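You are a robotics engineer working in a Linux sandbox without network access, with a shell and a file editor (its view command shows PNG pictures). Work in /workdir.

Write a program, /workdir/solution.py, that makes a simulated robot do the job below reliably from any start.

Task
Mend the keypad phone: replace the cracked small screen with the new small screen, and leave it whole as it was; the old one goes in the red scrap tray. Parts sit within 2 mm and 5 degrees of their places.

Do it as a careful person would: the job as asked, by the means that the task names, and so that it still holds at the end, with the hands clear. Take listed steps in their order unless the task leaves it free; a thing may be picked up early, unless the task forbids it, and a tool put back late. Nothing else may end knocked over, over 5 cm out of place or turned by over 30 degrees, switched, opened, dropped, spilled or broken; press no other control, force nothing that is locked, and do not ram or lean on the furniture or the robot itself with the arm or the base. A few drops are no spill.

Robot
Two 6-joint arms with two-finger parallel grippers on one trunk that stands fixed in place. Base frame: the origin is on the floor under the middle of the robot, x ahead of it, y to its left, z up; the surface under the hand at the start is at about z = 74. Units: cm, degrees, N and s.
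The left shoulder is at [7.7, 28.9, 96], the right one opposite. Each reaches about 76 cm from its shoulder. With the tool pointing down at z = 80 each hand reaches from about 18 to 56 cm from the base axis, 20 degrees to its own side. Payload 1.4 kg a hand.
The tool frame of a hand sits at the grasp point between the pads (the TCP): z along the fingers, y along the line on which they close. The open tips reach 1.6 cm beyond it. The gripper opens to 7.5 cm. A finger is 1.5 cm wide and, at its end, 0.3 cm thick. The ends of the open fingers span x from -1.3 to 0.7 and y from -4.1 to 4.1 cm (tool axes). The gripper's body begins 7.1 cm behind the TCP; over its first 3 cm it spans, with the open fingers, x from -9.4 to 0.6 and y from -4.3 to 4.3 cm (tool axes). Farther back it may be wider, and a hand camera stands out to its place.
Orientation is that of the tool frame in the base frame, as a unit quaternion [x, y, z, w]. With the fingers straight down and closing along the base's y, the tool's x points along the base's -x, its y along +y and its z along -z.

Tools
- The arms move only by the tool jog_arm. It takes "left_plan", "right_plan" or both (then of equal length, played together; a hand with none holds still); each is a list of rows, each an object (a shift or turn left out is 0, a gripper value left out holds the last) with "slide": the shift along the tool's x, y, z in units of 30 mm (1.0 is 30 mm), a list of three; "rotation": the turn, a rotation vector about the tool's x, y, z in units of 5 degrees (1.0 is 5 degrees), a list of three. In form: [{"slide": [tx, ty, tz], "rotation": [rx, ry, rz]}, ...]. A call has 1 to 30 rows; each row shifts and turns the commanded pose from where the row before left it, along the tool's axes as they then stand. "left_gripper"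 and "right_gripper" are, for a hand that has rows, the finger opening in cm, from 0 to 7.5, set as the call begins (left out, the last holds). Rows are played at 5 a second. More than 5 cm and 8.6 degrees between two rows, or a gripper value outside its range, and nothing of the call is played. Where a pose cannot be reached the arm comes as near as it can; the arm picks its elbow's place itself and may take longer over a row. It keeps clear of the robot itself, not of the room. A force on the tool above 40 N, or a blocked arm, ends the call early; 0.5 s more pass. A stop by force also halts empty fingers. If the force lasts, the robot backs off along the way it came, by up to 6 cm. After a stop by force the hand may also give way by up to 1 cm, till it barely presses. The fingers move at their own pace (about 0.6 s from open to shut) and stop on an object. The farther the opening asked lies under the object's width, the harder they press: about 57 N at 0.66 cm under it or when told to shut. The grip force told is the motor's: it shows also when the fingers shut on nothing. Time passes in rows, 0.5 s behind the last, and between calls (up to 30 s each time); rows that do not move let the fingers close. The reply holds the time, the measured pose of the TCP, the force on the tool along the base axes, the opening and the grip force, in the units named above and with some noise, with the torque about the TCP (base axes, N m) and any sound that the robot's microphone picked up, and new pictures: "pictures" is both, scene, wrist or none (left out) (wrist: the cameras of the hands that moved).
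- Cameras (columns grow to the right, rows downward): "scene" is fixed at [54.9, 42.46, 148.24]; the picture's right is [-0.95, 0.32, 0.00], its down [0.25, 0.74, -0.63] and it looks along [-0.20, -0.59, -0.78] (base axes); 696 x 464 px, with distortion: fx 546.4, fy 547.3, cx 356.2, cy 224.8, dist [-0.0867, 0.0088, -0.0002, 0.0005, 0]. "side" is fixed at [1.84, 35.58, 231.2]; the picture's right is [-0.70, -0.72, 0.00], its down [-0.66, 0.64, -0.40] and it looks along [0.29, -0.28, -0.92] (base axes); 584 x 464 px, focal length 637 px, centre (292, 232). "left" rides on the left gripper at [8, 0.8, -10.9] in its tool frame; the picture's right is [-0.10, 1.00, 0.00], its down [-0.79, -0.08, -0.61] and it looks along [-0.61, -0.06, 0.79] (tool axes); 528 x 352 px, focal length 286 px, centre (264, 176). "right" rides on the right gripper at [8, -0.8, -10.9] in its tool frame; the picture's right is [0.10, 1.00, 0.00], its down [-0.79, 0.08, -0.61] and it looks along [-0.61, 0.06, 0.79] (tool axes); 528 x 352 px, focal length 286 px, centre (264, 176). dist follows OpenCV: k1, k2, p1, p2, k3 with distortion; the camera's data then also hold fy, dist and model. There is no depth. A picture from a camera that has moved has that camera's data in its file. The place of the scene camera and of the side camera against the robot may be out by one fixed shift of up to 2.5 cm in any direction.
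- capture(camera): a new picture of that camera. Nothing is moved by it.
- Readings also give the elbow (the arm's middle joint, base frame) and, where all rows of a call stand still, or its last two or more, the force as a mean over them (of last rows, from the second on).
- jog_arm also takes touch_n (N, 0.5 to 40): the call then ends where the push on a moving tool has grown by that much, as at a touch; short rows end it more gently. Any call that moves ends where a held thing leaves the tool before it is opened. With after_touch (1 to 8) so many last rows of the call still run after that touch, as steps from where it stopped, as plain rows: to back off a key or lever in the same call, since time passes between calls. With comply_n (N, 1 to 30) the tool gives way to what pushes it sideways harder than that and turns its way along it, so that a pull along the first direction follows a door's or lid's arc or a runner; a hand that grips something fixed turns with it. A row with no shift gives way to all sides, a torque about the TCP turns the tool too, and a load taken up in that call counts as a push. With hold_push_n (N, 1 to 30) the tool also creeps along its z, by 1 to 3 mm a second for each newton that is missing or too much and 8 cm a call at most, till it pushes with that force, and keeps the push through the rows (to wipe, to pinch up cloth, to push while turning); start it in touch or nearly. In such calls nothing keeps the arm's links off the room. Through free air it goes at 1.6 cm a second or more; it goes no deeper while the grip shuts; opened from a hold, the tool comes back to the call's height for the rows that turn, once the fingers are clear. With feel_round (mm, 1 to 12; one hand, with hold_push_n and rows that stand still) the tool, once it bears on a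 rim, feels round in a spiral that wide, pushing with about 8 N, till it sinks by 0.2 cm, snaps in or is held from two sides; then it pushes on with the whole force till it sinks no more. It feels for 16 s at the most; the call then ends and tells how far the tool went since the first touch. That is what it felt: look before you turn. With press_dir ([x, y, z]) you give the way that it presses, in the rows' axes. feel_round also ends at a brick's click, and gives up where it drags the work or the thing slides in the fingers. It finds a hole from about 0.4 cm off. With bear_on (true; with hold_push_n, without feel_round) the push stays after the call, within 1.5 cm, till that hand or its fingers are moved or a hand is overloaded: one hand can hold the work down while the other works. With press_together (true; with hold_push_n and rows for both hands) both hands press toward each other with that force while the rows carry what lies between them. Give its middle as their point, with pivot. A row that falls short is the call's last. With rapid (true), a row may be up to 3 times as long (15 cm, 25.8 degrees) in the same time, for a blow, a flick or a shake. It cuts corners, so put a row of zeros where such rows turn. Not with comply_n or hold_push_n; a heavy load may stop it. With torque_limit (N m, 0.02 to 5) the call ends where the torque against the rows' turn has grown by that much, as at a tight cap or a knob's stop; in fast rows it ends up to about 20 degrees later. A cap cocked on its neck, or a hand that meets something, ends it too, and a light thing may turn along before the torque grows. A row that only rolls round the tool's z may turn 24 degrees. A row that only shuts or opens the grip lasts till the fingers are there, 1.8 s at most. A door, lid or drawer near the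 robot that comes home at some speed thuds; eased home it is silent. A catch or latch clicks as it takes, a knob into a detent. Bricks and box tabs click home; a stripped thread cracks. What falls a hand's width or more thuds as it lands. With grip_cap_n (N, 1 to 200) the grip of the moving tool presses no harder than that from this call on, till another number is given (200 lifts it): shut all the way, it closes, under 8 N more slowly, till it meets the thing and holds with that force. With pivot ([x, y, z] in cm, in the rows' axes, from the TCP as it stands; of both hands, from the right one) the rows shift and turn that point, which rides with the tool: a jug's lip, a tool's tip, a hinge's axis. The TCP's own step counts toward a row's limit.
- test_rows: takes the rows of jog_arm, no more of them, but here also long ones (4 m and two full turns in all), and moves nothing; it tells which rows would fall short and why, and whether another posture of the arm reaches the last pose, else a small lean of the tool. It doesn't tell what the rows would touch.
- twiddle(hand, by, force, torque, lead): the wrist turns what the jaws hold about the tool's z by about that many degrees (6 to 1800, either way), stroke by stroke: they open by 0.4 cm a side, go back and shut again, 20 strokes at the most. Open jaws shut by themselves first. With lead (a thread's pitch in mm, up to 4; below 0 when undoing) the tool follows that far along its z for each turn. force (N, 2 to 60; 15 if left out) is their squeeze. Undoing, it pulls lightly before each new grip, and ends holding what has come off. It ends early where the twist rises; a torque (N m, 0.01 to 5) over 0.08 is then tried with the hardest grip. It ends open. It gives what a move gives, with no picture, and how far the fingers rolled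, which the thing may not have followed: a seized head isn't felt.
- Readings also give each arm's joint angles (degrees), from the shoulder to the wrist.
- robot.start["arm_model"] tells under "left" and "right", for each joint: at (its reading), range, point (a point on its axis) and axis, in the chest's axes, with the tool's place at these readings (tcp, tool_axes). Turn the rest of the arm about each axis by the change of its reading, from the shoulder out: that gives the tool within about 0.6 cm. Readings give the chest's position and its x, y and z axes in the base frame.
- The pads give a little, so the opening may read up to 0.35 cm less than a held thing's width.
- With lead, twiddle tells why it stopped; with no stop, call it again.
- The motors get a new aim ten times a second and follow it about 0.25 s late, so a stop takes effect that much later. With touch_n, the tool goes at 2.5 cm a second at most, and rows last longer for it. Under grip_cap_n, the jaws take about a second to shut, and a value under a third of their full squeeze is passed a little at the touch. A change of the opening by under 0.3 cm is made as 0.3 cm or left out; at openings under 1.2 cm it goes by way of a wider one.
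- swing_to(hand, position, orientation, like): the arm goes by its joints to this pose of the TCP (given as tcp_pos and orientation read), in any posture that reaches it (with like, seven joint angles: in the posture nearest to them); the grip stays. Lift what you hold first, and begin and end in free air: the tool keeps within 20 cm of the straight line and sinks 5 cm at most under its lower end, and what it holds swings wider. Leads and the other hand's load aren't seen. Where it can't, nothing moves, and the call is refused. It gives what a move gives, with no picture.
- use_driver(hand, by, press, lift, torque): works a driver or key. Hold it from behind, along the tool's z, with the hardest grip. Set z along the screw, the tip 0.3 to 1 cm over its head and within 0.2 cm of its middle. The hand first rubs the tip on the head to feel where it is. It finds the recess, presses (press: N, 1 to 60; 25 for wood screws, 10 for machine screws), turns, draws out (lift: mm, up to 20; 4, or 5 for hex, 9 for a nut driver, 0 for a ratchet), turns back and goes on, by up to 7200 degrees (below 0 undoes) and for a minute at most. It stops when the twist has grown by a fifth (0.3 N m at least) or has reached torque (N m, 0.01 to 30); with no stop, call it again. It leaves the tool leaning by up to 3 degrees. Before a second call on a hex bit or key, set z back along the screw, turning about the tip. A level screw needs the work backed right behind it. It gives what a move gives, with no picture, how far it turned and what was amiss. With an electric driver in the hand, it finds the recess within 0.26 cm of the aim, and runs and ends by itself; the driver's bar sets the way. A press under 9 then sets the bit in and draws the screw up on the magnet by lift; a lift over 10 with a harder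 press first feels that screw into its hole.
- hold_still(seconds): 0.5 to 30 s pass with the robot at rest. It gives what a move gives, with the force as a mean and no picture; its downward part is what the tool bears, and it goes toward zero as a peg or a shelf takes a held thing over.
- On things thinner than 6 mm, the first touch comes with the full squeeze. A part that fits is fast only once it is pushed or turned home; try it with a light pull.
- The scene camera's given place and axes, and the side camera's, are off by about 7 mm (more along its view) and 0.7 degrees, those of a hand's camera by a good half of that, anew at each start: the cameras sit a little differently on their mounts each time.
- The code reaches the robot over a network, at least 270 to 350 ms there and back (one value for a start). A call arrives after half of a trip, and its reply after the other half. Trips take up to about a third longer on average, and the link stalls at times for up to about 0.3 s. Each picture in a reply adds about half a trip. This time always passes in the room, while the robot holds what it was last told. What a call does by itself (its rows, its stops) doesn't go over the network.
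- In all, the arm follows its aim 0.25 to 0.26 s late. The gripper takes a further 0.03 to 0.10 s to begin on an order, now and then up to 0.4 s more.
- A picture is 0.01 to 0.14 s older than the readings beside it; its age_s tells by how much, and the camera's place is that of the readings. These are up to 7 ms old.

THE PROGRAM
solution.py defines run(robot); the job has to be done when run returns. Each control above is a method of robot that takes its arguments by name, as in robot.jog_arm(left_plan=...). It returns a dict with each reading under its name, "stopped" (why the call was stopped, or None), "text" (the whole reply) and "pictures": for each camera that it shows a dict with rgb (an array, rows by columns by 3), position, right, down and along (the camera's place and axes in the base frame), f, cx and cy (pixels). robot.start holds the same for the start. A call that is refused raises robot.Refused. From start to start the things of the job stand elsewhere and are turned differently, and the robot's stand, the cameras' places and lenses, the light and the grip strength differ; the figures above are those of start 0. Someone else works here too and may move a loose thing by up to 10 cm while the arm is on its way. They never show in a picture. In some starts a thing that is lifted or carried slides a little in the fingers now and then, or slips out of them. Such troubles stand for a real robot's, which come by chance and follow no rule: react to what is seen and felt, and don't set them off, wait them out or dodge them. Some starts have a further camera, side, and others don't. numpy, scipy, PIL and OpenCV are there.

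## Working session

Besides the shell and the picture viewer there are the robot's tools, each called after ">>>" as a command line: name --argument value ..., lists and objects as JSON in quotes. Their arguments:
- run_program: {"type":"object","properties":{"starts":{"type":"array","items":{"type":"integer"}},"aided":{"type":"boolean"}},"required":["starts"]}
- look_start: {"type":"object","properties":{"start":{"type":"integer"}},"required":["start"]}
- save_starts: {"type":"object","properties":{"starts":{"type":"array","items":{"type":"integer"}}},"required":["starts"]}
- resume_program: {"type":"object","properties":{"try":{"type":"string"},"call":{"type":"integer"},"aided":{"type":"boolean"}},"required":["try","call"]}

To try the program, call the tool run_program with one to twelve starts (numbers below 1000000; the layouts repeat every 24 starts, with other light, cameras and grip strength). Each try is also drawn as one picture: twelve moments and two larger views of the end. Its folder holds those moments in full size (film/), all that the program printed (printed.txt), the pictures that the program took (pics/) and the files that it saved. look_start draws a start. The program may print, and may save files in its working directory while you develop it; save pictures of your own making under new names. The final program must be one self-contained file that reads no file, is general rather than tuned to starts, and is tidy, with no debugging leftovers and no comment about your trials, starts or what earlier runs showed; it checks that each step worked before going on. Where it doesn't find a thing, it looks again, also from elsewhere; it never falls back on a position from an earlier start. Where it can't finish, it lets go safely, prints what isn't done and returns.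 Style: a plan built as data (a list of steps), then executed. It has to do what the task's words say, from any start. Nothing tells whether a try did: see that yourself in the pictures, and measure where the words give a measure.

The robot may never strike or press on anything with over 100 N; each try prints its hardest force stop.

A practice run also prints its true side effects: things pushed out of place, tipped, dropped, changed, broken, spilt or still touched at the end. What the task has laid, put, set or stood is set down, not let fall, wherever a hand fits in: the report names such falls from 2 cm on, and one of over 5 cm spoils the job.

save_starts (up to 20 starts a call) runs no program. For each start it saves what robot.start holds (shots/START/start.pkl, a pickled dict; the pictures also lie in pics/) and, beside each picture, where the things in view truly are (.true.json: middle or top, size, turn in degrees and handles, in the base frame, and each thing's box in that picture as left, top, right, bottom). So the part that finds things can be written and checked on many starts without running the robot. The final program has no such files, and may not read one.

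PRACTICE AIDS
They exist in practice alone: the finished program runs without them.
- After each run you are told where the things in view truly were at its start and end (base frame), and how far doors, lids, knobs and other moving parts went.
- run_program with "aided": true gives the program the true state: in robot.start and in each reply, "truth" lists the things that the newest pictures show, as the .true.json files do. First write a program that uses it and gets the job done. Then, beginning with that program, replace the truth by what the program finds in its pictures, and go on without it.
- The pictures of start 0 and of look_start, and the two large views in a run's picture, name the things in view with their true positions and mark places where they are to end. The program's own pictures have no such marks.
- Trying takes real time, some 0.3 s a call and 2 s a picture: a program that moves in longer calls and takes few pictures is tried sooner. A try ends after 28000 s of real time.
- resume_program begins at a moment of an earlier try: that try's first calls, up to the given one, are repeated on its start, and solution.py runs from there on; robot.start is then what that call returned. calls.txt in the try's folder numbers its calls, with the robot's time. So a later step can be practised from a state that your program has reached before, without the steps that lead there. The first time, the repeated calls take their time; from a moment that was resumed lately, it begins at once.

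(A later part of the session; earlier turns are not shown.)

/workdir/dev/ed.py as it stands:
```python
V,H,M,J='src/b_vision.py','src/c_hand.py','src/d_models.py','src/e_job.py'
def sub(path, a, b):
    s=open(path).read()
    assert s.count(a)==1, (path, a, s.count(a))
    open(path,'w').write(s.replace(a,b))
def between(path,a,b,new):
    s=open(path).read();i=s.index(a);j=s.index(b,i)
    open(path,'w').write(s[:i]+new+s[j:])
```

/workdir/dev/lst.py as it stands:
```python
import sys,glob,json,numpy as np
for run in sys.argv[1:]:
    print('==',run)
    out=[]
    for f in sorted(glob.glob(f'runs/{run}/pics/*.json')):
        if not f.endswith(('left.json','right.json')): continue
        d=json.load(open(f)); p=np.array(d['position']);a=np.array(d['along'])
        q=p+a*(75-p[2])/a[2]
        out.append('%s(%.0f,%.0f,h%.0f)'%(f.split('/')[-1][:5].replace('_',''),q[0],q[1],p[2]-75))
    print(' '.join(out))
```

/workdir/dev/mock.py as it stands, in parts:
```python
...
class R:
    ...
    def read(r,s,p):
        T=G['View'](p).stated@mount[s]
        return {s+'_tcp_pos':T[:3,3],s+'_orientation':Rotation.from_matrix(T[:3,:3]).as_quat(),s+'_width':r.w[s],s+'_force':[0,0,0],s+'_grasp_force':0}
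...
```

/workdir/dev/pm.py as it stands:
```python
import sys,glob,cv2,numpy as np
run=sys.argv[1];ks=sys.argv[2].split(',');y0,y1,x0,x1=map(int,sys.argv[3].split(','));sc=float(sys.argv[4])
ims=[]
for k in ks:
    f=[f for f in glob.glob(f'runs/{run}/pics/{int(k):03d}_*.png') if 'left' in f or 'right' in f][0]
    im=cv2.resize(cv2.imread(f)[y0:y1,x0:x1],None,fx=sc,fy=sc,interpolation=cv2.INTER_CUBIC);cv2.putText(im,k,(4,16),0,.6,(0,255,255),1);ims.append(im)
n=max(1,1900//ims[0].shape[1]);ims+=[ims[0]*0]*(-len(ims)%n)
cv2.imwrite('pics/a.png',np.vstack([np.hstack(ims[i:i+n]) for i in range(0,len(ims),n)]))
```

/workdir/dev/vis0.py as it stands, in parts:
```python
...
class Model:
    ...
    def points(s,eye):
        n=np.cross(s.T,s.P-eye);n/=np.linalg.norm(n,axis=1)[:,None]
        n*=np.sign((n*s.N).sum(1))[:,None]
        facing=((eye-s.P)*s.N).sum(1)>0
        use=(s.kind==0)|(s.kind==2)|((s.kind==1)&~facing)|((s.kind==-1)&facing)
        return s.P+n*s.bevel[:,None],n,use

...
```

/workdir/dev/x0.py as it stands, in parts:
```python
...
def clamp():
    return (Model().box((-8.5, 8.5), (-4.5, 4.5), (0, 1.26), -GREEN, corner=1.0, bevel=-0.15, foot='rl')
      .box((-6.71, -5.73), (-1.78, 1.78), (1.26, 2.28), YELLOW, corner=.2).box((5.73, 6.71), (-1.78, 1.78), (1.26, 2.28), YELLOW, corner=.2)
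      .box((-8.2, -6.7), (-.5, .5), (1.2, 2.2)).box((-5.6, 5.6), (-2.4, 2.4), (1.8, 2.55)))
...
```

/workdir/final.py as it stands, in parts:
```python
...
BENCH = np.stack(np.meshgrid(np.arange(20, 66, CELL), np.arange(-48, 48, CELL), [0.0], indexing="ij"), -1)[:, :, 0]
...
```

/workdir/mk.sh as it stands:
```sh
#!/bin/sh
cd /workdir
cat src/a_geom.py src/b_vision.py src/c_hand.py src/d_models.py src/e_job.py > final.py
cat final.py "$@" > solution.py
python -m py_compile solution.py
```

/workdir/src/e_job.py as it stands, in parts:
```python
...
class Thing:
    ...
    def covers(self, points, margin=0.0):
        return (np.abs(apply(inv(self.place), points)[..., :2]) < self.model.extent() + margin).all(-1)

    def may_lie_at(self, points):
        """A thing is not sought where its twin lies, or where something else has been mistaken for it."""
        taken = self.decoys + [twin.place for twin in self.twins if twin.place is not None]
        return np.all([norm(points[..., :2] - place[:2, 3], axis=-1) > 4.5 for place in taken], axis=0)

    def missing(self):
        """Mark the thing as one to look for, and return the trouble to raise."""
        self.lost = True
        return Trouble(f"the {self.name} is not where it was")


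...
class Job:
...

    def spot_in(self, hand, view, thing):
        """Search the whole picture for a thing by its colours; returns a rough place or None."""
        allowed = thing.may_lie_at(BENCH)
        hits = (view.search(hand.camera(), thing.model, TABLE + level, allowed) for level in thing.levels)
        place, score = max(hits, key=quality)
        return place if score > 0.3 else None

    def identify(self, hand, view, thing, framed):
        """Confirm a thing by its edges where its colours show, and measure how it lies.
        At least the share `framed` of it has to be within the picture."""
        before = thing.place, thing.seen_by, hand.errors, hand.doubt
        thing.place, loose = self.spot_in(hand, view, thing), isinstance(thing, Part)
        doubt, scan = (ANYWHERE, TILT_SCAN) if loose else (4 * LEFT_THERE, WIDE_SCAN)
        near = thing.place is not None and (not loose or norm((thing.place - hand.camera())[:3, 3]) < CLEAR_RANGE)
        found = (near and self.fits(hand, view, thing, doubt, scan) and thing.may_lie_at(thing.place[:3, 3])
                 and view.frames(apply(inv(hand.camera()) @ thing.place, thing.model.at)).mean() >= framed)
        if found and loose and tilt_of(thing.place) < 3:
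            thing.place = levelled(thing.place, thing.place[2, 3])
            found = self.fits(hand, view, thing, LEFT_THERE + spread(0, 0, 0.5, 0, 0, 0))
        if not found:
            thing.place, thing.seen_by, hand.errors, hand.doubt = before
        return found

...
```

```bash
cd /workdir && cp -r src src_v034 && cp final.py final_v034.py && python - <<'E'
exec(open('dev/ed.py').read())
between(J,'    def may_lie_at(self, points):','    def missing(self):','')
sub(J,'''    def spot_in(self, hand, view, thing):''','''    def may_lie_at(self, thing, points):
        """A thing is not sought where its twin lies, or where something else has been mistaken for it.
        Nor is a screen sought on the phone while the keypad, which looks much like one, sits in it."""
        taken = thing.decoys + [twin.place for twin in thing.twins if twin.place is not None]
        free = np.all([norm(points[..., :2] - place[:2, 3], axis=-1) > 4.5 for place in taken], axis=0)
        return free & ~self.clamp.covers(points) if thing.twins and self.parts["carrier"].seated else free

    def spot_in(self, hand, view, thing):''')
sub(J,'allowed = thing.may_lie_at(BENCH)','allowed = self.may_lie_at(thing, BENCH)')
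sub(J,'thing.may_lie_at(thing.place[:3, 3])','self.may_lie_at(thing, thing.place[:3, 3])')
E
diff src_v034/e_job.py src/e_job.py; awk 'length>120' src/e_job.py
grep -n -B16 -A14 "TROUBLE" runs/032_start189/trace.txt | cut -c1-170
grep -n -B14 -A6 "does not sit" runs/025_start48/trace.txt | cut -c1-170
python dev/lst.py 035_start224 035_start228 034_start221
```

```text
35,39d34
<     def may_lie_at(self, points):
<         """A thing is not sought where its twin lies, or where something else has been mistaken for it."""
<         taken = self.decoys + [twin.place for twin in self.twins if twin.place is not None]
<         return np.all([norm(points[..., :2] - place[:2, 3], axis=-1) > 4.5 for place in taken], axis=0)
< 
133a129,135
>     def may_lie_at(self, thing, points):
>         """A thing is not sought where its twin lies, or where something else has been mistaken for it.
>         Nor is a screen sought on the phone while the keypad, which looks much like one, sits in it."""
>         taken = thing.decoys + [twin.place for twin in thing.twins if twin.place is not None]
>         free = np.all([norm(points[..., :2] - place[:2, 3], axis=-1) > 4.5 for place in taken], axis=0)
>         return free & ~self.clamp.covers(points) if thing.twins and self.parts["carrier"].seated else free
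> 
136c138
<         allowed = thing.may_lie_at(BENCH)
---
>         allowed = self.may_lie_at(thing, BENCH)
148c150
<         found = (near and self.fits(hand, view, thing, doubt, scan) and thing.may_lie_at(thing.place[:3, 3])
---
>         found = (near and self.fits(hand, view, thing, doubt, scan) and self.may_lie_at(thing, thing.place[:3, 3])
104-#130 see phone 0.95  new screen [ 0.09  0.16  0.5  -0.01 -0.04 -0.15] F [-0.1, -0.7, 0.7] 
105-#132 held new screen 1.00  [ 0.13 -0.01  0.06  0.19 -0.38 -0.13] w 3.09 
106-#132 see phone 0.98  new screen [ 0.    0.03  0.49  0.05 -0.08 -0.1 ] F [0.2, -0.2, -0.2] 
107-#134 held new screen 1.00  [ 0.13 -0.01  0.05  0.21 -0.13 -0.12] w 3.09 
108-#134 see phone 0.83  new screen [ 0.01 -0.02  0.    0.03  0.13  0.18] F [-0.1, 1.0, 3.9] 
109-#139 see phone 0.95  
110-#139 see new screen 1.00 tip [-0.26  0.08  3.08  0.04  0.5   0.02] seat [ 0.07 -0.02 -0.05 -0.18 -0.1   0.26] 
111-#139 == pick left carrier 
112-#141 see carrier 0.79 tip [-0.05 -0.48  3.74 -0.29 -0.01  0.28] at [36.    7.   74.06 -0.    0.02  0.34] 
113-#143 see carrier 0.82 tip [ 0.04 -0.21  1.3   0.08  0.08 -0.11] at [36.    7.   74.06 -0.    0.02  0.36] 
114-#145 see carrier 0.81 tip [-0.03  0.06  0.06  0.09  0.05 -0.1 ] at [35.99  6.99 74.06 -0.    0.02  0.38] 
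115-#147 see carrier 0.80 tip [-0.01  0.04  0.05  0.19  0.09 -0.13] at [35.99  6.99 74.06 -0.01  0.02  0.34] 
116-#148 grip 3.94 50.3
117-#150 held carrier 0.70  [ 0.04 -0.    0.01 -0.34 -0.17 -0.28] w 3.94 
118-#150 == insert left carrier
119-#151    TEXT ['stopped in row 8 (left hand): the held thing left the tool; the commanded pose is now the '] [-1.1, 1.6, 1.0]
120:#151 !!TROUBLE the left hand was stopped: stopped in row 8 (left hand): the held thing left the tool; the commanded pose is now the measured one
121-#152 == find carrier left
122-#154 spot left carrier [42.25  8.   75.2   0.  ]
123-#156 spot left carrier [42.   8.  75.2  6. ]
124-#156 see carrier 0.85 tip [ -1.88   0.54   9.66  12.79   8.69 -35.45] at [ 42.47   7.5   74.87 -14.25  -4.78   4.14] 
125-#156   framed 1.00
126-#156 identify carrier True need 0.8
127-#156 == pick left carrier 
128-#158 see carrier 0.81 tip [ 0.14 -1.11  3.44 -0.79  0.61 -0.54] at [ 42.43   7.59  74.86 -13.78  -5.04   4.53] 
129-#160 see carrier 0.82 tip [ 0.09 -0.35  1.15 -0.15  0.22 -0.12] at [ 42.42   7.59  74.86 -13.78  -5.04   4.53] 
130-#162 see carrier 0.80 tip [-0.08 -0.03  0.04 -0.17  0.28 -0.07] at [ 42.42   7.6   74.85 -13.77  -5.04   4.52] 
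131-#163 grip 3.94 50.1
132-#165 held carrier 0.78  [ 0.07 -0.01 -0.01  0.11 -0.17  0.06] w 3.94 
133-#165 == insert left carrier
134-#167 held carrier 0.72  [ 0.06 -0.01 -0.02  0.13 -0.09  0.02] w 3.94 
147-#188 see phone 0.97  cover [ 0.09  0.09  0.8   0.13 -0.15  0.05] F [2.6, 1.9, -0.4] 
148-#190 held cover 0.97  [-0.12  0.    0.05 -0.1   0.13  0.09] w 4.69 true [51.1, -5.9, 77.8] 0.0 0
149-#190 see phone 0.99  cover [ 0.09  0.07  0.78  0.15 -0.07  0.05] F [0.3, 0.4, -0.3] 
150-#192 held cover 0.95  [-0.11 -0.    0.04 -0.06  0.16  0.11] w 4.69 true [51.0, -6.0, 77.1] 0.0 0
151-#192 see phone 0.95  cover [ 0.06  0.03  0.1   0.23 -0.17  0.09] F [0.0, 0.8, 7.1] 
152-#195 see phone 0.98  tip/carrier [ 0.44 -0.12  3.18] 
153-#195 see cover 1.00 tip [ 0.   -0.12  3.08 -0.37  0.07 -0.4 ] seat [ 0.05  0.03  0.12  0.47 -0.24  0.36] true [51.0, -6.0, 77.2] 0.0 0
154-#195 == fit cover
155-#197 grip 0.0 36.6
156-#198 see phone 1.00  at [51.58 -4.94 74.12 -0.06 -0.03 -0.47] 
157-#200 see phone 0.99  
158-#202 see phone 0.98  
159-#210 see phone 0.97  
160-#210 see cover 1.00 tip [ 0.55 -0.02  2.56 -0.24  0.22 -0.28] seat [ 0.05  0.02  0.12  0.26 -0.05  0.15] true [51.0, -6.0, 77.2] 0.0 0
161:#210 !!TROUBLE the cover does not sit right
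162-#210 == fit cover
163-#212 grip 0.0 44.5
164-#213 see phone 0.97  at [51.58 -4.88 74.11 -0.06 -0.04 -0.33] 
165-#215 see phone 0.99  
166-#217 see phone 0.98  
167-#218    TEXT ['heard: snap'] [-3.6, -1.0, 18.3]
== 035_start224
000l(43,4,h32) 000r(50,-20,h32) 003l(69,1,h27) 006l(64,-18,h20) 008l(70,1,h27) 011l(62,14,h15) 015r(65,2,h20) 018r(64,3,h20) 020r(67,-3,h26) 023r(65,-23,h18) 025r(51,-4,h24) 028r(62,-5,h14) 030r(59,-6,h12) 032r(57,-6,h10) 036r(59,-6,h12) 039r(40,-14,h9) 042r(37,-14,h8) 048r(43,-14,h11) 050r(50,-5,h24) 053r(62,-6,h14) 055r(58,-6,h12) 057r(56,-6,h11) 060r(56,-6,h10) 062r(57,-6,h10) 064r(56,-6,h10) 068r(58,-6,h11) 073r(55,-10,h20) 076r(59,-6,h18) 079r(50,-5,h24) 081r(55,-10,h11) 084r(51,-11,h9) 086r(49,-12,h7) 088r(49,-12,h8) 090r(49,-12,h7) 093r(49,-12,h7) 097r(51,-11,h8) 100r(49,-12,h7) 103r(51,-11,h9) 106r(39,-6,h9) 108r(37,-7,h8) 114r(43,-6,h12) 116r(64,-5,h14) 119r(61,-6,h12) 121r(59,-6,h10) 123r(59,-6,h10) 125r(59,-6,h10) 129r(60,-6,h11) 131r(59,-24,h11) 133r(57,-25,h10) 136r(54,-25,h8) 141r(59,-24,h12) 145l(50,-17,h25) 147l(60,20,h12) 150l(55,20,h10) 152l(54,19,h9) 155l(55,19,h10) 158l(41,-1,h9) 160l(38,-0,h8) 165l(44,-1,h11) 169r(45,11,h20) 171r(43,8,h15) 174r(44,1,h11) 176r(40,0,h9) 178r(38,0,h8) 181r(39,0,h8) 184r(60,-11,h11) 186r(61,-6,h11) 188r(60,-6,h11) 190r(59,-6,h10) 196r(64,-5,h13) 198r(44,-6,h12) 200r(39,-6,h9) 202r(36,-7,h8) 206r(38,-6,h9) 208r(57,-11,h12) 210r(58,-6,h12) 212r(57,-6,h11) 214r(57,-6,h11) 216r(57,-6,h11) 218r(57,-6,h11) 221r(56,-6,h10) 226r(62,-5,h13) 228r(44,-13,h12) 230r(39,-14,h9) 233r(37,-14,h8) 236r(40,-14,h9) 238r(58,-11,h12) 240r(60,-5,h12) 242r(58,-6,h11) 244r(58,-6,h11) 247r(57,-6,h10) 252r(62,-5,h14) 255r(63,-5,h14) 257r(60,-6,h12) 260r(59,-6,h11) 262r(59,-6,h11) 267r(62,-5,h13) 269r(66,-22,h20) 271r(65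,-23,h18) 273r(66,-22,h20) 276r(63,-23,h15)
== 035_start228
000l(53,33,h32) 000r(43,-4,h32) 004l(70,1,h27) 006l(68,7,h20) 009l(72,0,h26) 011l(65,26,h14) 015r(61,24,h19) 018r(60,26,h20) 020r(59,26,h20) 023r(70,-2,h27) 025r(57,8,h18) 029l(68,9,h19) 032l(69,5,h20) 034l(55,1,h24) 037l(66,13,h14) 039l(62,13,h11) 041l(59,13,h10) 045l(62,13,h12) 048l(41,14,h9) 050l(38,14,h8) 056l(45,13,h12) 059l(55,0,h24) 061l(66,12,h14) 064l(61,13,h12) 066l(59,13,h10) 070l(61,13,h11) 073l(41,-11,h10) 075l(38,-11,h8) 081l(45,-11,h12) 084l(60,-14,h20) 086l(59,-15,h18) 088l(69,13,h14) 091l(64,13,h12) 093l(62,13,h10) 095l(62,13,h10) 099l(63,13,h11) 101l(53,-9,h11) 104l(53,-9,h11) 106l(51,-8,h10) 108l(49,-6,h8) 114l(53,-10,h12) 117l(62,26,h13) 119l(57,27,h10) 121l(55,27,h9) 125l(56,27,h9) 127l(62,19,h11) 129l(64,13,h11) 131l(62,13,h11) 134l(61,13,h10) 139l(68,13,h14) 142l(45,-11,h12) 144l(41,-11,h9) 146l(39,-11,h8) 148l(38,-11,h8) 152l(41,-11,h9) 154l(61,19,h12) 156l(62,13,h12) 158l(60,13,h11) 161l(60,13,h11) 163l(60,13,h11) 165l(60,13,h11) 167l(60,13,h11) 169l(60,13,h11) 171l(59,13,h10) 174l(59,13,h10) 176l(59,13,h11) 178l(59,13,h10) 180l(59,13,h10) 186l(66,13,h14) 188l(68,13,h14) 190l(63,13,h12) 192l(61,13,h10) 194l(60,13,h10) 196l(61,13,h10) 198l(61,13,h10) 202l(63,13,h11) 204l(60,19,h12) 206l(62,13,h12) 208l(60,13,h11) 211l(59,13,h10) 216l(65,13,h14) 218l(45,14,h11) 220l(41,14,h9) 223l(38,14,h8) 226l(42,14,h10) 228l(62,19,h12) 230l(63,13,h12) 232l(61,13,h11) 235l(61,13,h11) 237l(59,13,h10) 242l(65,13,h13) 245l(67,13,h14) 248l(63,13,h12) 250l(62,13,h11) 255l(65,13,h13) 257l(59,-15,h19) 259l(59,-15,h18) 262l(59,-16,h20) 264l(57,-13,h15)
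== 034_start221
000l(52,17,h32) 000r(51,-11,h37) 003l(70,2,h27) 006l(64,-6,h20) 009l(69,1,h26) 011l(61,13,h15) 015r(64,14,h19) 018r(64,14,h19) 020r(64,14,h19) 022r(64,14,h19) 026r(64,18,h20) 029r(74,-0,h26) 031r(70,-10,h18) 035l(65,-4,h20) 038l(64,-6,h20) 040l(53,2,h25) 043l(63,3,h14) 046l(59,3,h12) 048l(57,4,h11) 052l(60,3,h12) 055l(40,14,h10) 057l(37,14,h8) 063l(43,14,h12) 066l(52,3,h24) 068l(62,3,h14) 071l(59,3,h12) 073l(57,3,h11) 077l(59,3,h12) 080l(39,7,h10) 082l(37,7,h8) 088l(42,7,h12) 091l(48,-15,h25) 093l(66,3,h14) 096l(62,3,h12) 098l(62,3,h12) 100l(60,3,h11) 104l(61,3,h11) 106l(40,-1,h10) 109l(38,-1,h8) 114l(43,-1,h12) 118r(49,14,h19) 120r(49,14,h19) 122r(49,14,h19) 125r(49,14,h19) 128r(45,12,h14) 130r(45,12,h14) 133r(45,12,h14) 135r(45,12,h14) 138r(47,0,h12) 141r(40,1,h9) 143r(38,0,h8) 146r(39,1,h9) 149r(61,-14,h10) 151r(59,-14,h9) 153r(57,-15,h8) 159r(63,-13,h11) 162l(59,18,h13) 165l(55,18,h10) 167l(52,18,h9) 169l(53,18,h9) 172l(54,18,h10) 175l(61,9,h12) 177l(62,3,h11) 179l(61,3,h11) 181l(60,3,h11) 187l(65,3,h14) 189l(43,6,h12) 191l(39,7,h9) 193l(37,7,h8) 197l(38,7,h9) 199l(58,9,h12) 201l(59,3,h12) 203l(58,3,h11) 205l(58,3,h11) 207l(58,3,h11) 210l(57,3,h11) 212l(57,3,h11) 217l(63,3,h14) 219l(64,3,h14) 221l(60,3,h12) 224l(58,3,h11) 226l(58,3,h11) 228l(58,3,h10) 231l(60,3,h12) 233l(58,9,h12) 235l(59,3,h12) 238l(58,3,h11) 240l(57,3,h11) 245l(62,3,h14) 247l(43,14,h12) 249l(39,14,h9) 252l(37,14,h8) 255l(40,14,h10) 257l(59,9,h12) 259l(60,3,h13) 261l(58,3,h11) 263l(57,3,h11) 269l(63,3,h14) 272l(64,3,h14) 274l(61,3,h12) 276l(59,3,h12) 282l(62,3,h14) 285r(72,-9,h19) 287r(70,-10,h17) 289r(72,-9,h19) 292r(67,-11,h14)
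```

```bash
cd /workdir && python dev/pm.py 035_start224 64,68,73,81,84,86,90,93,97,100,103,106 0,260,100,420 1.45 && cp pics/a.png pics/b.png && python dev/pm.py 035_start228 152,158,161,163,169,171,174,176,180,186,188,211 0,220,130,400 1.75
```

```text
(no output)
```

View /workdir/pics/b.png

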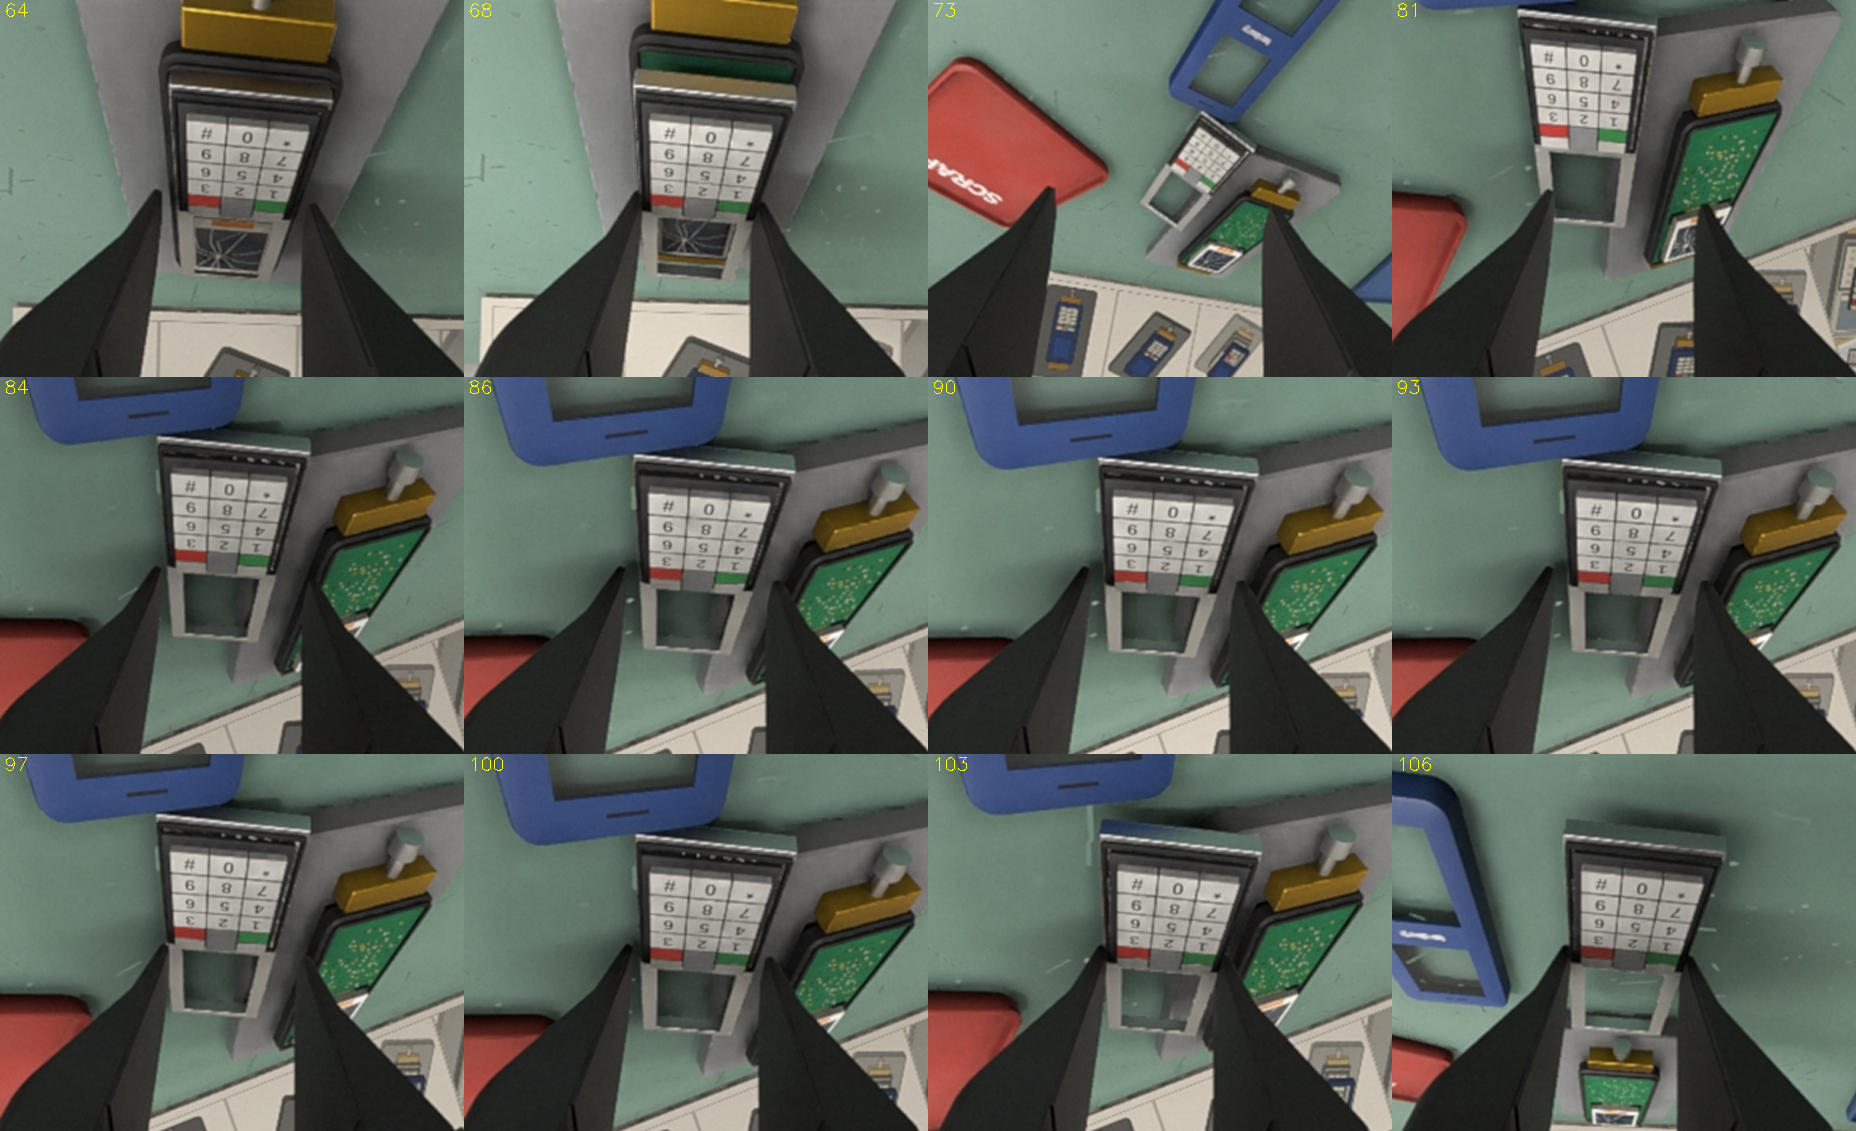

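View /workdir/pics/a.png

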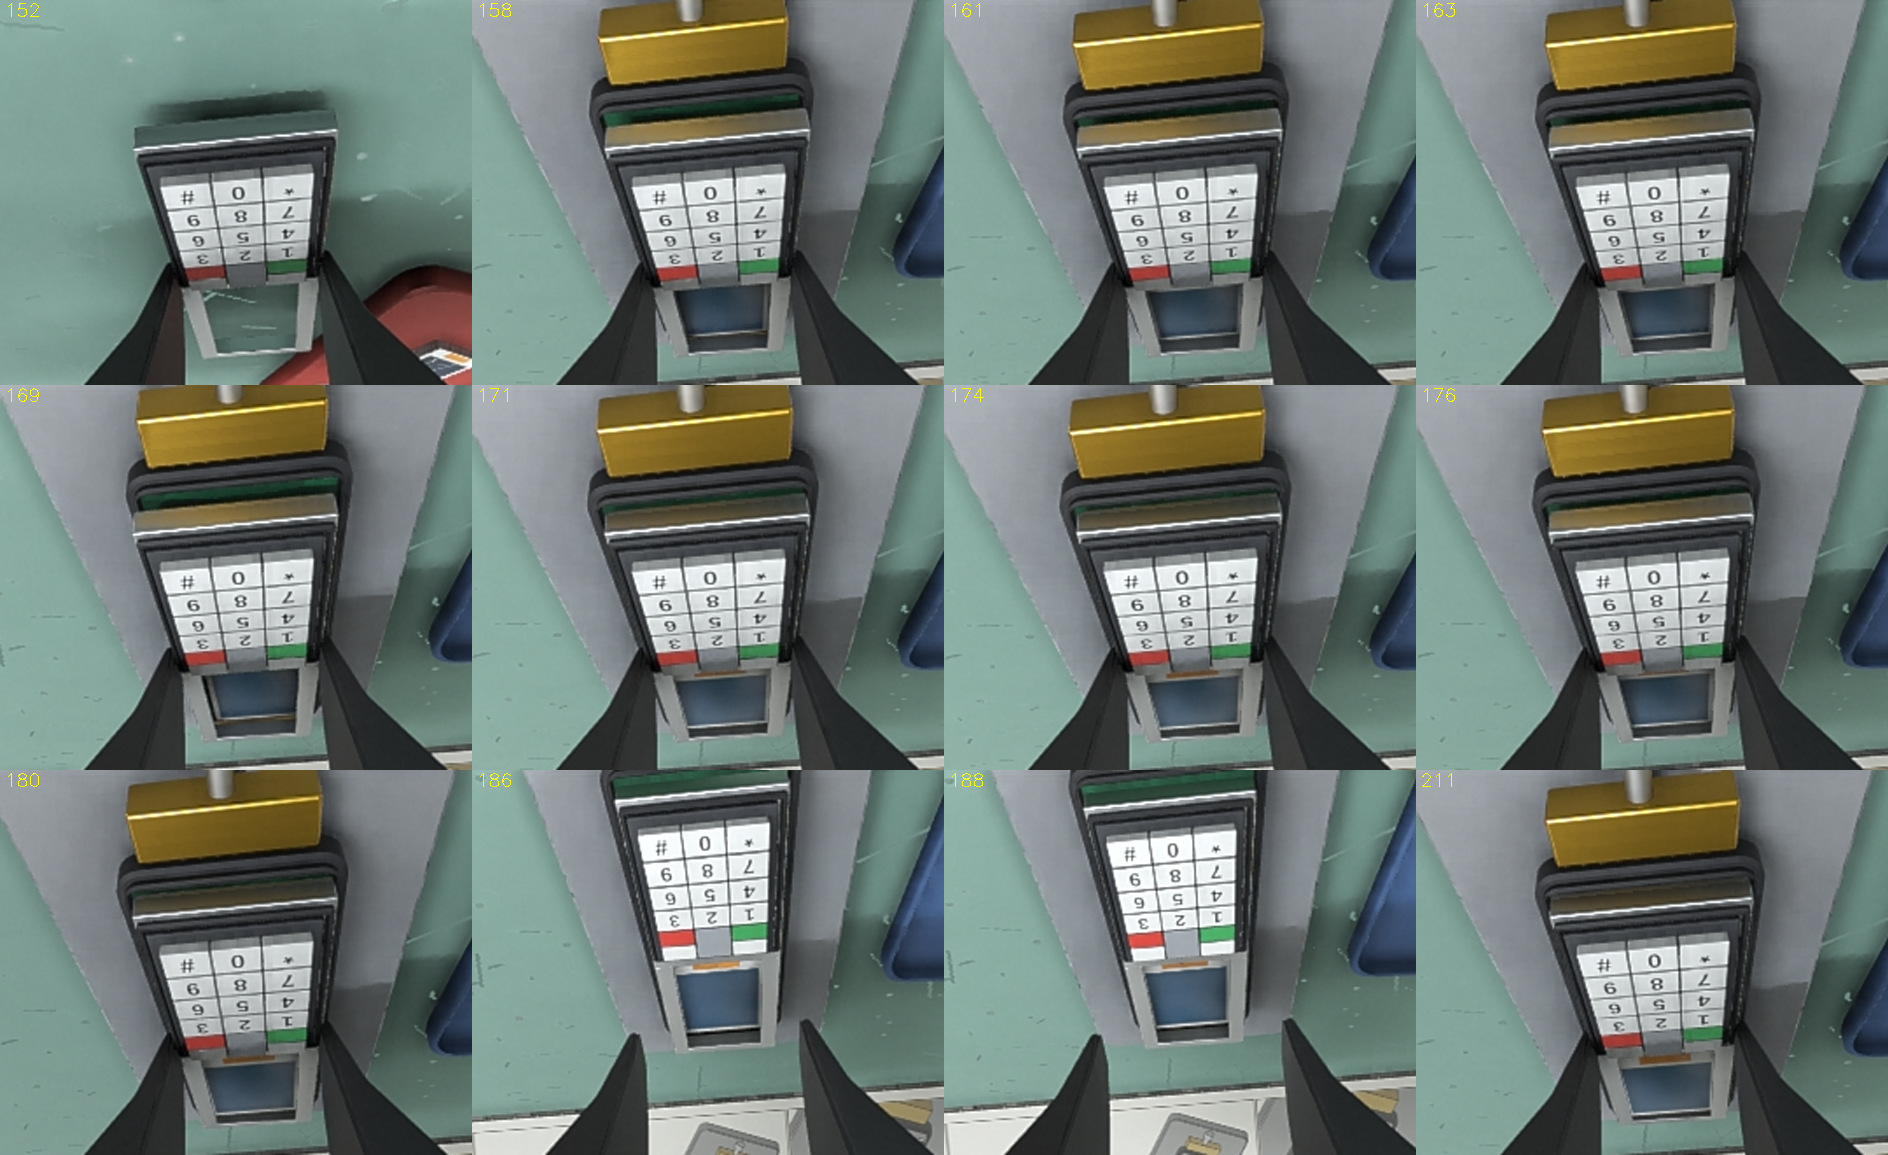

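```bash
cd /workdir && ./mk.sh dev/spy.py && echo built
```

```text
built
```

>>> run_program --starts '[228,221,231,235]'

```text
start 228: the program ran to its end; ended at 276 s after 188 calls; force stops 0; side effects: none; picture: runs/036_start228/film.png
truly, at the start (base frame, cm): new small screen middle [50.0, 27.4, 75.3], turned -94.0 degrees; steel carrier middle [51.0, 14.0, 76.9], turned -90.0 degrees; keypad middle [48.4, 14.0, 77.4], turned -90.0 degrees; keypad phone body middle [51.0, 14.0, 76.3], turned -90.0 degrees; blue phone cover middle [51.0, 14.0, 77.0], turned -90.0 degrees; cracked small screen middle [53.6, 14.0, 76.8], turned -90.0 degrees; red scrap tray top [45.8, -1.9, 74.4], turned -120.0 degrees; blue parts tray middle [50.0, 27.4, 74.5], turned -94.0 degrees; red scrap tray middle [45.8, -1.9, 74.5], turned -120.0 degrees; phone clamp middle [51.0, 14.0, 75.2], turned -90.0 degrees
truly, at the end (base frame, cm): new small screen middle [53.6, 14.0, 76.8], turned -90.0 degrees; steel carrier middle [51.0, 14.0, 76.9], turned -90.0 degrees; keypad middle [48.4, 14.0, 77.4], turned -90.0 degrees; keypad phone body middle [51.0, 14.0, 76.3], turned -90.0 degrees; blue phone cover middle [51.0, 14.0, 77.0], turned -90.0 degrees; cracked small screen middle [45.8, -2.0, 74.6], turned -131.0 degrees; red scrap tray top [45.8, -1.9, 74.4], turned -120.0 degrees; blue parts tray middle [50.0, 27.4, 74.5], turned -94.0 degrees; phone clamp middle [51.0, 14.0, 75.2], turned -90.0 degrees; red scrap tray middle [45.8, -1.9, 74.5], turned -120.0 degrees
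The phone is mended.

start 221: the program ran to its end; ended at 376 s after 254 calls; force stops 0; side effects: none; picture: runs/036_start221/film.png
truly, at the start (base frame, cm): new small screen middle [48.8, 18.1, 75.3], turned -85.0 degrees; steel carrier middle [51.0, 4.0, 76.9], turned -90.0 degrees; keypad middle [48.4, 4.0, 77.4], turned -90.0 degrees; keypad phone body middle [51.0, 4.0, 76.3], turned -90.0 degrees; blue phone cover middle [51.0, 4.0, 77.0], turned -90.0 degrees; cracked small screen middle [53.6, 4.0, 76.8], turned -90.0 degrees; red scrap tray top [53.1, -16.7, 74.4], turned -80.0 degrees; blue parts tray middle [48.8, 18.1, 74.5], turned -85.0 degrees; phone clamp middle [51.0, 4.0, 75.2], turned -90.0 degrees; red scrap tray middle [53.1, -16.7, 74.5], turned -80.0 degrees
truly, at the end (base frame, cm): new small screen middle [53.6, 4.0, 76.8], turned -90.0 degrees; steel carrier middle [51.0, 4.0, 76.9], turned -90.0 degrees; keypad middle [48.4, 4.0, 77.4], turned -90.0 degrees; keypad phone body middle [51.0, 4.0, 76.3], turned -90.0 degrees; blue phone cover middle [51.0, 4.0, 77.0], turned -90.0 degrees; cracked small screen middle [53.2, -16.9, 74.6], turned -75.0 degrees; red scrap tray top [53.1, -16.7, 74.4], turned -80.0 degrees; blue parts tray middle [48.8, 18.1, 74.5], turned -85.0 degrees; red scrap tray middle [53.1, -16.7, 74.5], turned -80.0 degrees; phone clamp middle [51.0, 4.0, 75.2], turned -90.0 degrees
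The phone is mended.

start 231: the program ran to its end; ended at 345 s after 221 calls; force stops 0; side effects: none; picture: runs/036_start231/film.png
truly, at the start (base frame, cm): new small screen middle [50.4, 33.0, 75.3], turned -94.0 degrees; steel carrier middle [56.0, 14.0, 76.9], turned -90.0 degrees; keypad middle [53.4, 14.0, 77.4], turned -90.0 degrees; keypad phone body middle [56.0, 14.0, 76.3], turned -90.0 degrees; blue phone cover middle [56.0, 14.0, 77.0], turned -90.0 degrees; cracked small screen middle [58.6, 14.0, 76.8], turned -90.0 degrees; red scrap tray top [51.2, -8.2, 74.4], turned -73.0 degrees; blue parts tray middle [50.4, 33.0, 74.5], turned -94.0 degrees; red scrap tray middle [51.2, -8.2, 74.5], turned -73.0 degrees; phone clamp middle [56.0, 14.0, 75.2], turned -90.0 degrees
truly, at the end (base frame, cm): new small screen middle [58.6, 14.0, 76.8], turned -90.0 degrees; steel carrier middle [56.0, 14.0, 76.9], turned -90.0 degrees; keypad middle [53.4, 14.0, 77.4], turned -90.0 degrees; keypad phone body middle [56.0, 14.0, 76.3], turned -90.0 degrees; blue phone cover middle [56.0, 14.0, 77.0], turned -90.0 degrees; cracked small screen middle [50.6, -8.1, 74.6], turned -66.0 degrees; red scrap tray top [51.2, -8.2, 74.4], turned -73.0 degrees; blue parts tray middle [50.4, 33.0, 74.5], turned -94.0 degrees; red scrap tray middle [51.2, -8.2, 74.5], turned -73.0 degrees; phone clamp middle [56.0, 14.0, 75.2], turned -90.0 degrees
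The phone is mended.

start 235: the program ran to its end; ended at 344 s after 215 calls; force stops 0; side effects: none; picture: runs/036_start235/film.png
truly, at the start (base frame, cm): new small screen middle [44.9, 39.1, 75.3], turned -118.0 degrees; steel carrier middle [51.0, 14.0, 76.9], turned -90.0 degrees; keypad middle [48.4, 14.0, 77.4], turned -90.0 degrees; keypad phone body middle [51.0, 14.0, 76.3], turned -90.0 degrees; blue phone cover middle [51.0, 14.0, 77.0], turned -90.0 degrees; cracked small screen middle [53.6, 14.0, 76.8], turned -90.0 degrees; red scrap tray top [54.5, -3.9, 74.4], turned -82.0 degrees; blue parts tray middle [44.9, 39.1, 74.5], turned -118.0 degrees; phone clamp middle [51.0, 14.0, 75.2], turned -90.0 degrees; red scrap tray middle [54.5, -3.9, 74.5], turned -82.0 degrees
truly, at the end (base frame, cm): new small screen middle [53.6, 14.0, 76.8], turned -90.0 degrees; steel carrier middle [51.0, 14.0, 76.9], turned -90.0 degrees; keypad middle [48.4, 14.0, 77.4], turned -90.0 degrees; keypad phone body middle [51.0, 14.0, 76.3], turned -90.0 degrees; blue phone cover middle [51.0, 14.0, 77.0], turned -90.0 degrees; cracked small screen middle [54.7, -3.9, 74.6], turned -65.0 degrees; red scrap tray top [54.5, -3.9, 74.4], turned -82.0 degrees; blue parts tray middle [44.9, 39.1, 74.5], turned -118.0 degrees; phone clamp middle [51.0, 14.0, 75.2], turned -90.0 degrees; red scrap tray middle [54.5, -3.9, 74.5], turned -82.0 degrees
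The phone is mended.
```

```bash
cd /workdir && sed -n 6,16p runs/036_start231/trace.txt | cut -c1-150; for r in 036_start228 036_start221; do echo == $r; awk '/insert .* carrier/{p=1} /pick .* cover/{if(p)exit} p' runs/$r/trace.txt | cut -c1-140; done; timeout 500 python dev/mock.py 035_start228 final_v034.py 2>&1 | tail -2;  awk '/pic \/142/{p=1} /pic \/194/{exit} p' dev/mock_trace.txt | grep -v TEXT | cut -c1-150
```

```text
#5 see phone 0.86  at [56.54 14.1  74.02 -0.02  0.03  4.1 ] 
#5   framed 0.95
#5 identify phone True need 0.8
#5 == find new screen left
#7 spot left new screen None
#9 spot left new screen [51.5  33.75 74.    0.  ]
#11 spot left new screen [51.75 33.   74.    0.  ]
#11 see new screen 0.98 tip [-1.07  0.54  5.51 -0.35 -1.07  5.82] at [51.03 32.97 75.11  0.16  1.07 -0.52] 
#11   framed 1.00
#11 see new screen 0.98 tip [-1.07  0.52  5.58 -0.15 -0.55  5.91] at [51.11 32.98 75.26  0.    0.   -0.54] 
#11 identify new screen True need 0.8
== 036_start228
#122 == insert left carrier
#124 held carrier 0.72  [-0.06  0.01 -0.02 -0.08  0.13  0.33] w 3.95 
#124 see phone 0.95  at [52.48 13.78 74.    0.03 -0.02  1.14] carrier [-1.23  5.25  1.45 -0.21 -0.47  0.29] F [-1.8, 0.3, 0.8] 
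#126 held carrier 0.87  [-0.08  0.   -0.01 -0.1   0.17  0.3 ] w 3.95 
#126 see phone 1.00  carrier [ 0.24  0.25  1.31  0.06 -0.05  0.12] F [-2.3, 2.1, 0.2] 
#128 held carrier 0.85  [-0.08  0.01 -0.01 -0.07  0.25  0.34] w 3.95 
#128 see phone 0.97  carrier [-0.02  0.08  0.55  0.04  0.13  0.07] F [0.7, 0.5, -0.2] 
#130 held carrier 0.86  [-0.08  0.01 -0.01 -0.05  0.25  0.34] w 3.95 
#130 see phone 0.94  carrier [-0.03  0.08  0.55  0.08  0.13  0.07] F [0.3, 0.0, 0.3] 
#132 held carrier 0.93  [-0.08  0.   -0.01 -0.07  0.26  0.31] w 3.95 
#132 see phone 0.98  carrier [ 0.05 -0.05  0.48  0.05  0.04  0.01] F [-2.0, 0.5, 0.3] 
#134 held carrier 0.77  [-0.07  0.   -0.02 -0.06  0.16  0.26] w 3.95 
#134 see phone 0.96  carrier [ 0.04 -0.04  0.1   0.09 -0.06 -0.05] F [-4.0, 2.9, 5.9] 
#139 see phone 0.98  
#139 see carrier 0.83 tip [ 0.15 -0.18  3.48  0.19  0.19 -0.37] seat [-0.02  0.01 -0.03  0.02 -0.16 -0.06] 
== 036_start221
#187 == insert left carrier
#189 held carrier 0.81  [-0.02 -0.03  0.02 -0.   -0.18 -0.17] w 3.94 
#189 see phone 0.94  at [51.3   3.81 73.99 -0.01 -0.01 -0.24] carrier [-1.14  5.67  1.31  0.41  0.18  0.35] F [-1.6, 0.0, -0.1] 
#191 held carrier 0.94  [-0.01 -0.03  0.02 -0.03 -0.21 -0.16] w 3.94 
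#191 see phone 0.98  carrier [ 0.1   0.2   1.26 -0.18  0.08  0.19] F [-2.4, 2.5, 0.3] 
#193 held carrier 0.91  [-0.01 -0.03  0.02 -0.04 -0.17 -0.16] w 3.94 
#193 see phone 0.96  carrier [-0.09  0.07  0.55 -0.12  0.3   0.11] F [0.0, -0.1, 0.6] 
#195 held carrier 0.96  [-0.   -0.04  0.01 -0.06 -0.19 -0.22] w 3.94 
#195 see phone 0.96  carrier [-0.08  0.01  0.34 -0.21  0.18  0.08] F [1.5, -0.8, -0.5] 
#197 held carrier 0.97  [-0.   -0.04  0.01 -0.07 -0.19 -0.23] w 3.94 
#197 see phone 1.00  carrier [-0.08  0.01  0.34 -0.21  0.13  0.09] F [0.4, 0.5, -0.2] 
#199 held carrier 0.97  [-0.01 -0.03  0.02 -0.08 -0.19 -0.2 ] w 3.94 
#199 see phone 0.95  carrier [-0.05 -0.01  0.39 -0.2   0.01  0.11] F [0.5, 0.0, -0.5] 
#201 held carrier 0.95  [-0.01 -0.03  0.02 -0.07 -0.2  -0.15] w 3.94 
#201 see phone 0.99  carrier [ 0.09 -0.04  0.16  0.13 -0.02  0.23] F [-1.2, 0.8, 3.4] 
#203 held carrier 0.92  [-0.01 -0.03  0.02 -0.06 -0.31 -0.13] w 3.94 
#203 see phone 0.91  carrier [ 0.09 -0.04  0.12  0.17 -0.32  0.11] F [-1.5, 0.7, 8.5] 
#208 see phone 1.00  
#208 see carrier 0.77 tip [ 0.12 -0.01  3.5   0.29  0.26 -0.21] seat [ 0.   -0.01 -0.02  0.11  0.08  0.4 ] 
AssertionError: runs/035_start228/pics/242_left.png

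#116 pic /142_left.png
#117    err [-0.34  0.64  0.4   1.4  -1.62  0.37  1.78  0.07  0.28] dz -0.58
#117 see carrier 0.99 tip [-0.46  0.18  3.44 -0.08  0.11  0.27] at [36.33 -9.8  74.12  0.    0.01 -0.22] 
#118 pic /144_left.png
#119    err [-0.19  0.72  0.28  1.43 -1.62  0.29  1.74  0.05  0.27] dz -0.59
#119 see carrier 0.98 tip [-0.09 -0.16  1.38 -0.08  0.04 -0.23] at [36.34 -9.8  74.12  0.    0.01 -0.22] 
#120 pic /146_left.png
#121    err [-0.28  0.74  0.25  1.46 -1.62  0.26  1.73  0.04  0.27] dz -0.61
#121 see carrier 0.97 tip [ 0.07 -0.06  0.08  0.04  0.06 -0.19] at [36.33 -9.8  74.12  0.    0.01 -0.22] 
#122 pic /148_left.png
#123    err [-0.32  0.74  0.27  1.46 -1.62  0.25  1.74  0.04  0.27] dz -0.61
#123 see carrier 0.94 tip [ 0.04 -0.02 -0.03  0.01  0.04 -0.15] at [36.33 -9.81 74.12  0.    0.01 -0.22] 
#124 grip 3.95 0
#125 pic /152_left.png
#126 held carrier 0.25  [-0.03 -0.01  0.08 -0.04 -0.12 -0.29] w 3.95 
#126 == insert left carrier
#127 pic /154_left.png
#128 held carrier 0.73  [-0.05 -0.01  0.09 -0.06  0.07 -0.26] w 3.95 
#128    err [-0.26  0.63  0.12  1.35 -1.68  0.38  1.74  0.05  0.28] dz -0.40
#128 see phone 0.95  at [52.49 13.77 74.    0.01 -0.03  1.19] carrier [-1.31  5.26  1.65 -0.43 -0.23  0.21] F [0, 0, 0] 
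#129 pic /156_left.png
#130 held carrier 0.93  [-0.05 -0.01  0.09 -0.07  0.03 -0.33] w 3.95 
#130    err [-0.63  0.8  -0.13  1.34 -1.68  0.21  1.72  0.08  0.29] dz -0.44
#130 see phone 0.96  carrier [ 0.21  0.17  1.36  0.1  -0.34  0.07] F [0, 0, 0] 
#131 pic /158_left.png
#132 held carrier 0.85  [-0.06 -0.01  0.09 -0.06  0.13 -0.24] w 3.95 
#132    err [-0.61  0.81 -0.16  1.34 -1.64  0.22  1.72  0.08  0.29] dz -0.43
#132 see phone 0.97  carrier [-0.07  0.07  0.53  0.31  0.25  0.04] F [0, 0, 0] 
#133 pic /161_left.png
#134 held carrier 0.87  [-0.06 -0.02  0.09 -0.09  0.13 -0.25] w 3.95 
#134    err [-0.59  0.85 -0.15  1.35 -1.63  0.22  1.72  0.08  0.29] dz -0.47
#134 see phone 0.95  carrier [-0.08  0.01  0.4   0.23  0.04 -0.04] F [0, 0, 0] 
#135 pic /163_left.png
#136 held carrier 0.87  [-0.06 -0.02  0.1  -0.11  0.13 -0.26] w 3.95 
#136    err [-0.58  0.86 -0.16  1.36 -1.61  0.23  1.72  0.08  0.29] dz -0.47
#136 see phone 0.95  carrier [-0.09  0.    0.4   0.22  0.04 -0.04] F [0, 0, 0] 
#137 pic /165_left.png
#138 held carrier 0.94  [-0.07 -0.02  0.1  -0.13  0.17 -0.23] w 3.95 
#138    err [-0.56  0.89 -0.17  1.38 -1.61  0.22  1.72  0.08  0.29] dz -0.49
#138 see phone 0.96  carrier [-0.09 -0.01  0.43  0.21  0.07 -0.03] F [0, 0, 0] 
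#139 pic /167_left.png
#140 held carrier 0.93  [-0.07 -0.02  0.1  -0.16  0.19 -0.22] w 3.95 
#140    err [-0.55  0.89 -0.17  1.37 -1.6   0.22  1.72  0.08  0.29] dz -0.49
#140 see phone 0.97  carrier [-0.09 -0.02  0.45  0.19  0.07 -0.03] F [0, 0, 0] 
#141 pic /169_left.png
#142 held carrier 0.95  [-0.04 -0.01  0.08 -0.11  0.08 -0.24] w 3.95 
#142    err [-0.32  0.86 -0.18  1.38 -1.61  0.22  1.72  0.08  0.29] dz -0.46
#142 see phone 0.97  carrier [ 0.02 -0.16  0.5  -0.25 -0.13 -0.17] F [0, 0, 0] 
#143 pic /171_left.png
#144 held carrier 0.88  [-0.04 -0.01  0.08 -0.09  0.06 -0.2 ] w 3.95 
#144    err [-0.32  0.77 -0.19  1.37 -1.59  0.22  1.72  0.07  0.29] dz -0.39
#144 see phone 0.97  carrier [ 0.08  0.03  0.16 -0.19 -0.18  0.  ] F [0, 0, 0] 
#145 pic /174_left.png
#146 held carrier 0.82  [-0.05 -0.01  0.09 -0.06 -0.11 -0.17] w 3.95 
#146    err [-0.35  0.65 -0.2   1.39 -1.56  0.21  1.73  0.07  0.3 ] dz -0.28
#146 see phone 0.91  carrier [ 0.06  0.03  0.12 -0.01 -0.29  0.06] F [0, 0, 0] 
#150 pic /176_left.png
#151    err [-0.34  0.85 -0.07  1.31 -1.55  0.22  1.75  0.06  0.3 ] dz -0.49
#151 see phone 0.86  
#151    err [-0.34  0.85 -0.07  1.31 -1.55  0.22  1.75  0.06  0.3 ] dz -0.49
#151 see carrier 0.89 tip [ 0.03  0.01 -0.08 -0.01  0.17  0.15] seat [-0.03  0.06  0.29  0.13 -0.15  0.1 ] 
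#151 !!TROUBLE the carrier does not sit right
#151 == pick left carrier 
#152 pic /178_left.png
#153    err [-0.33  0.65 -0.1   1.29 -1.53  0.22  1.76  0.06  0.29] dz -0.33
#153 see carrier 0.83 tip [ 0.08  0.01 -0.11 -0.1   0.09  0.11] at [52.59 13.78 76.73  0.13 -0.17  1.33] 
#154 pic /180_left.png
#155    err [-0.34  0.55 -0.24  1.39 -1.56  0.21  1.76  0.06  0.29] dz -0.19
#155 see carrier 0.76 tip [ 0.12  0.01 -0.12 -0.17  0.04  0.11] at [52.58 13.78 76.73  0.13 -0.18  1.32] 
#156 pic /186_left.png
#157    err [-0.51  0.63 -0.02  1.48 -1.55  0.18  1.79  0.04  0.28] dz -0.38
#157 see carrier 0.66 tip [ 0.27 -0.01  3.43 -0.19  0.33  0.18] at [52.58 13.76 76.73  0.13 -0.19  1.34] 
#158 pic /188_left.png
#159    err [-0.57  0.69 -0.08  1.49 -1.58  0.18  1.79  0.05  0.3 ] dz -0.39
#159 see carrier 0.69 tip [ 0.    0.1   3.57 -0.03 -1.58  0.17] at [52.57 13.76 76.73  0.13 -0.19  1.35] 
#162 pic /190_left.png
#163    err [-0.61  0.76 -0.21  1.54 -1.64  0.15  1.78  0.05  0.3 ] dz -0.41
#163 see carrier 0.64 tip [ 0.2  -0.01  1.43  0.23 -1.76  0.03] at [52.56 13.76 76.73  0.13 -0.2   1.38] 
#164 pic /192_left.png
#165    err [-0.57  0.82 -0.35  1.65 -1.71  0.11  1.77  0.06  0.29] dz -0.40
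#165 see carrier 0.59 tip [ 0.12 -0.12  0.23  0.22 -1.71 -0.16] at [52.54 13.77 76.73  0.13 -0.21  1.42] 
```

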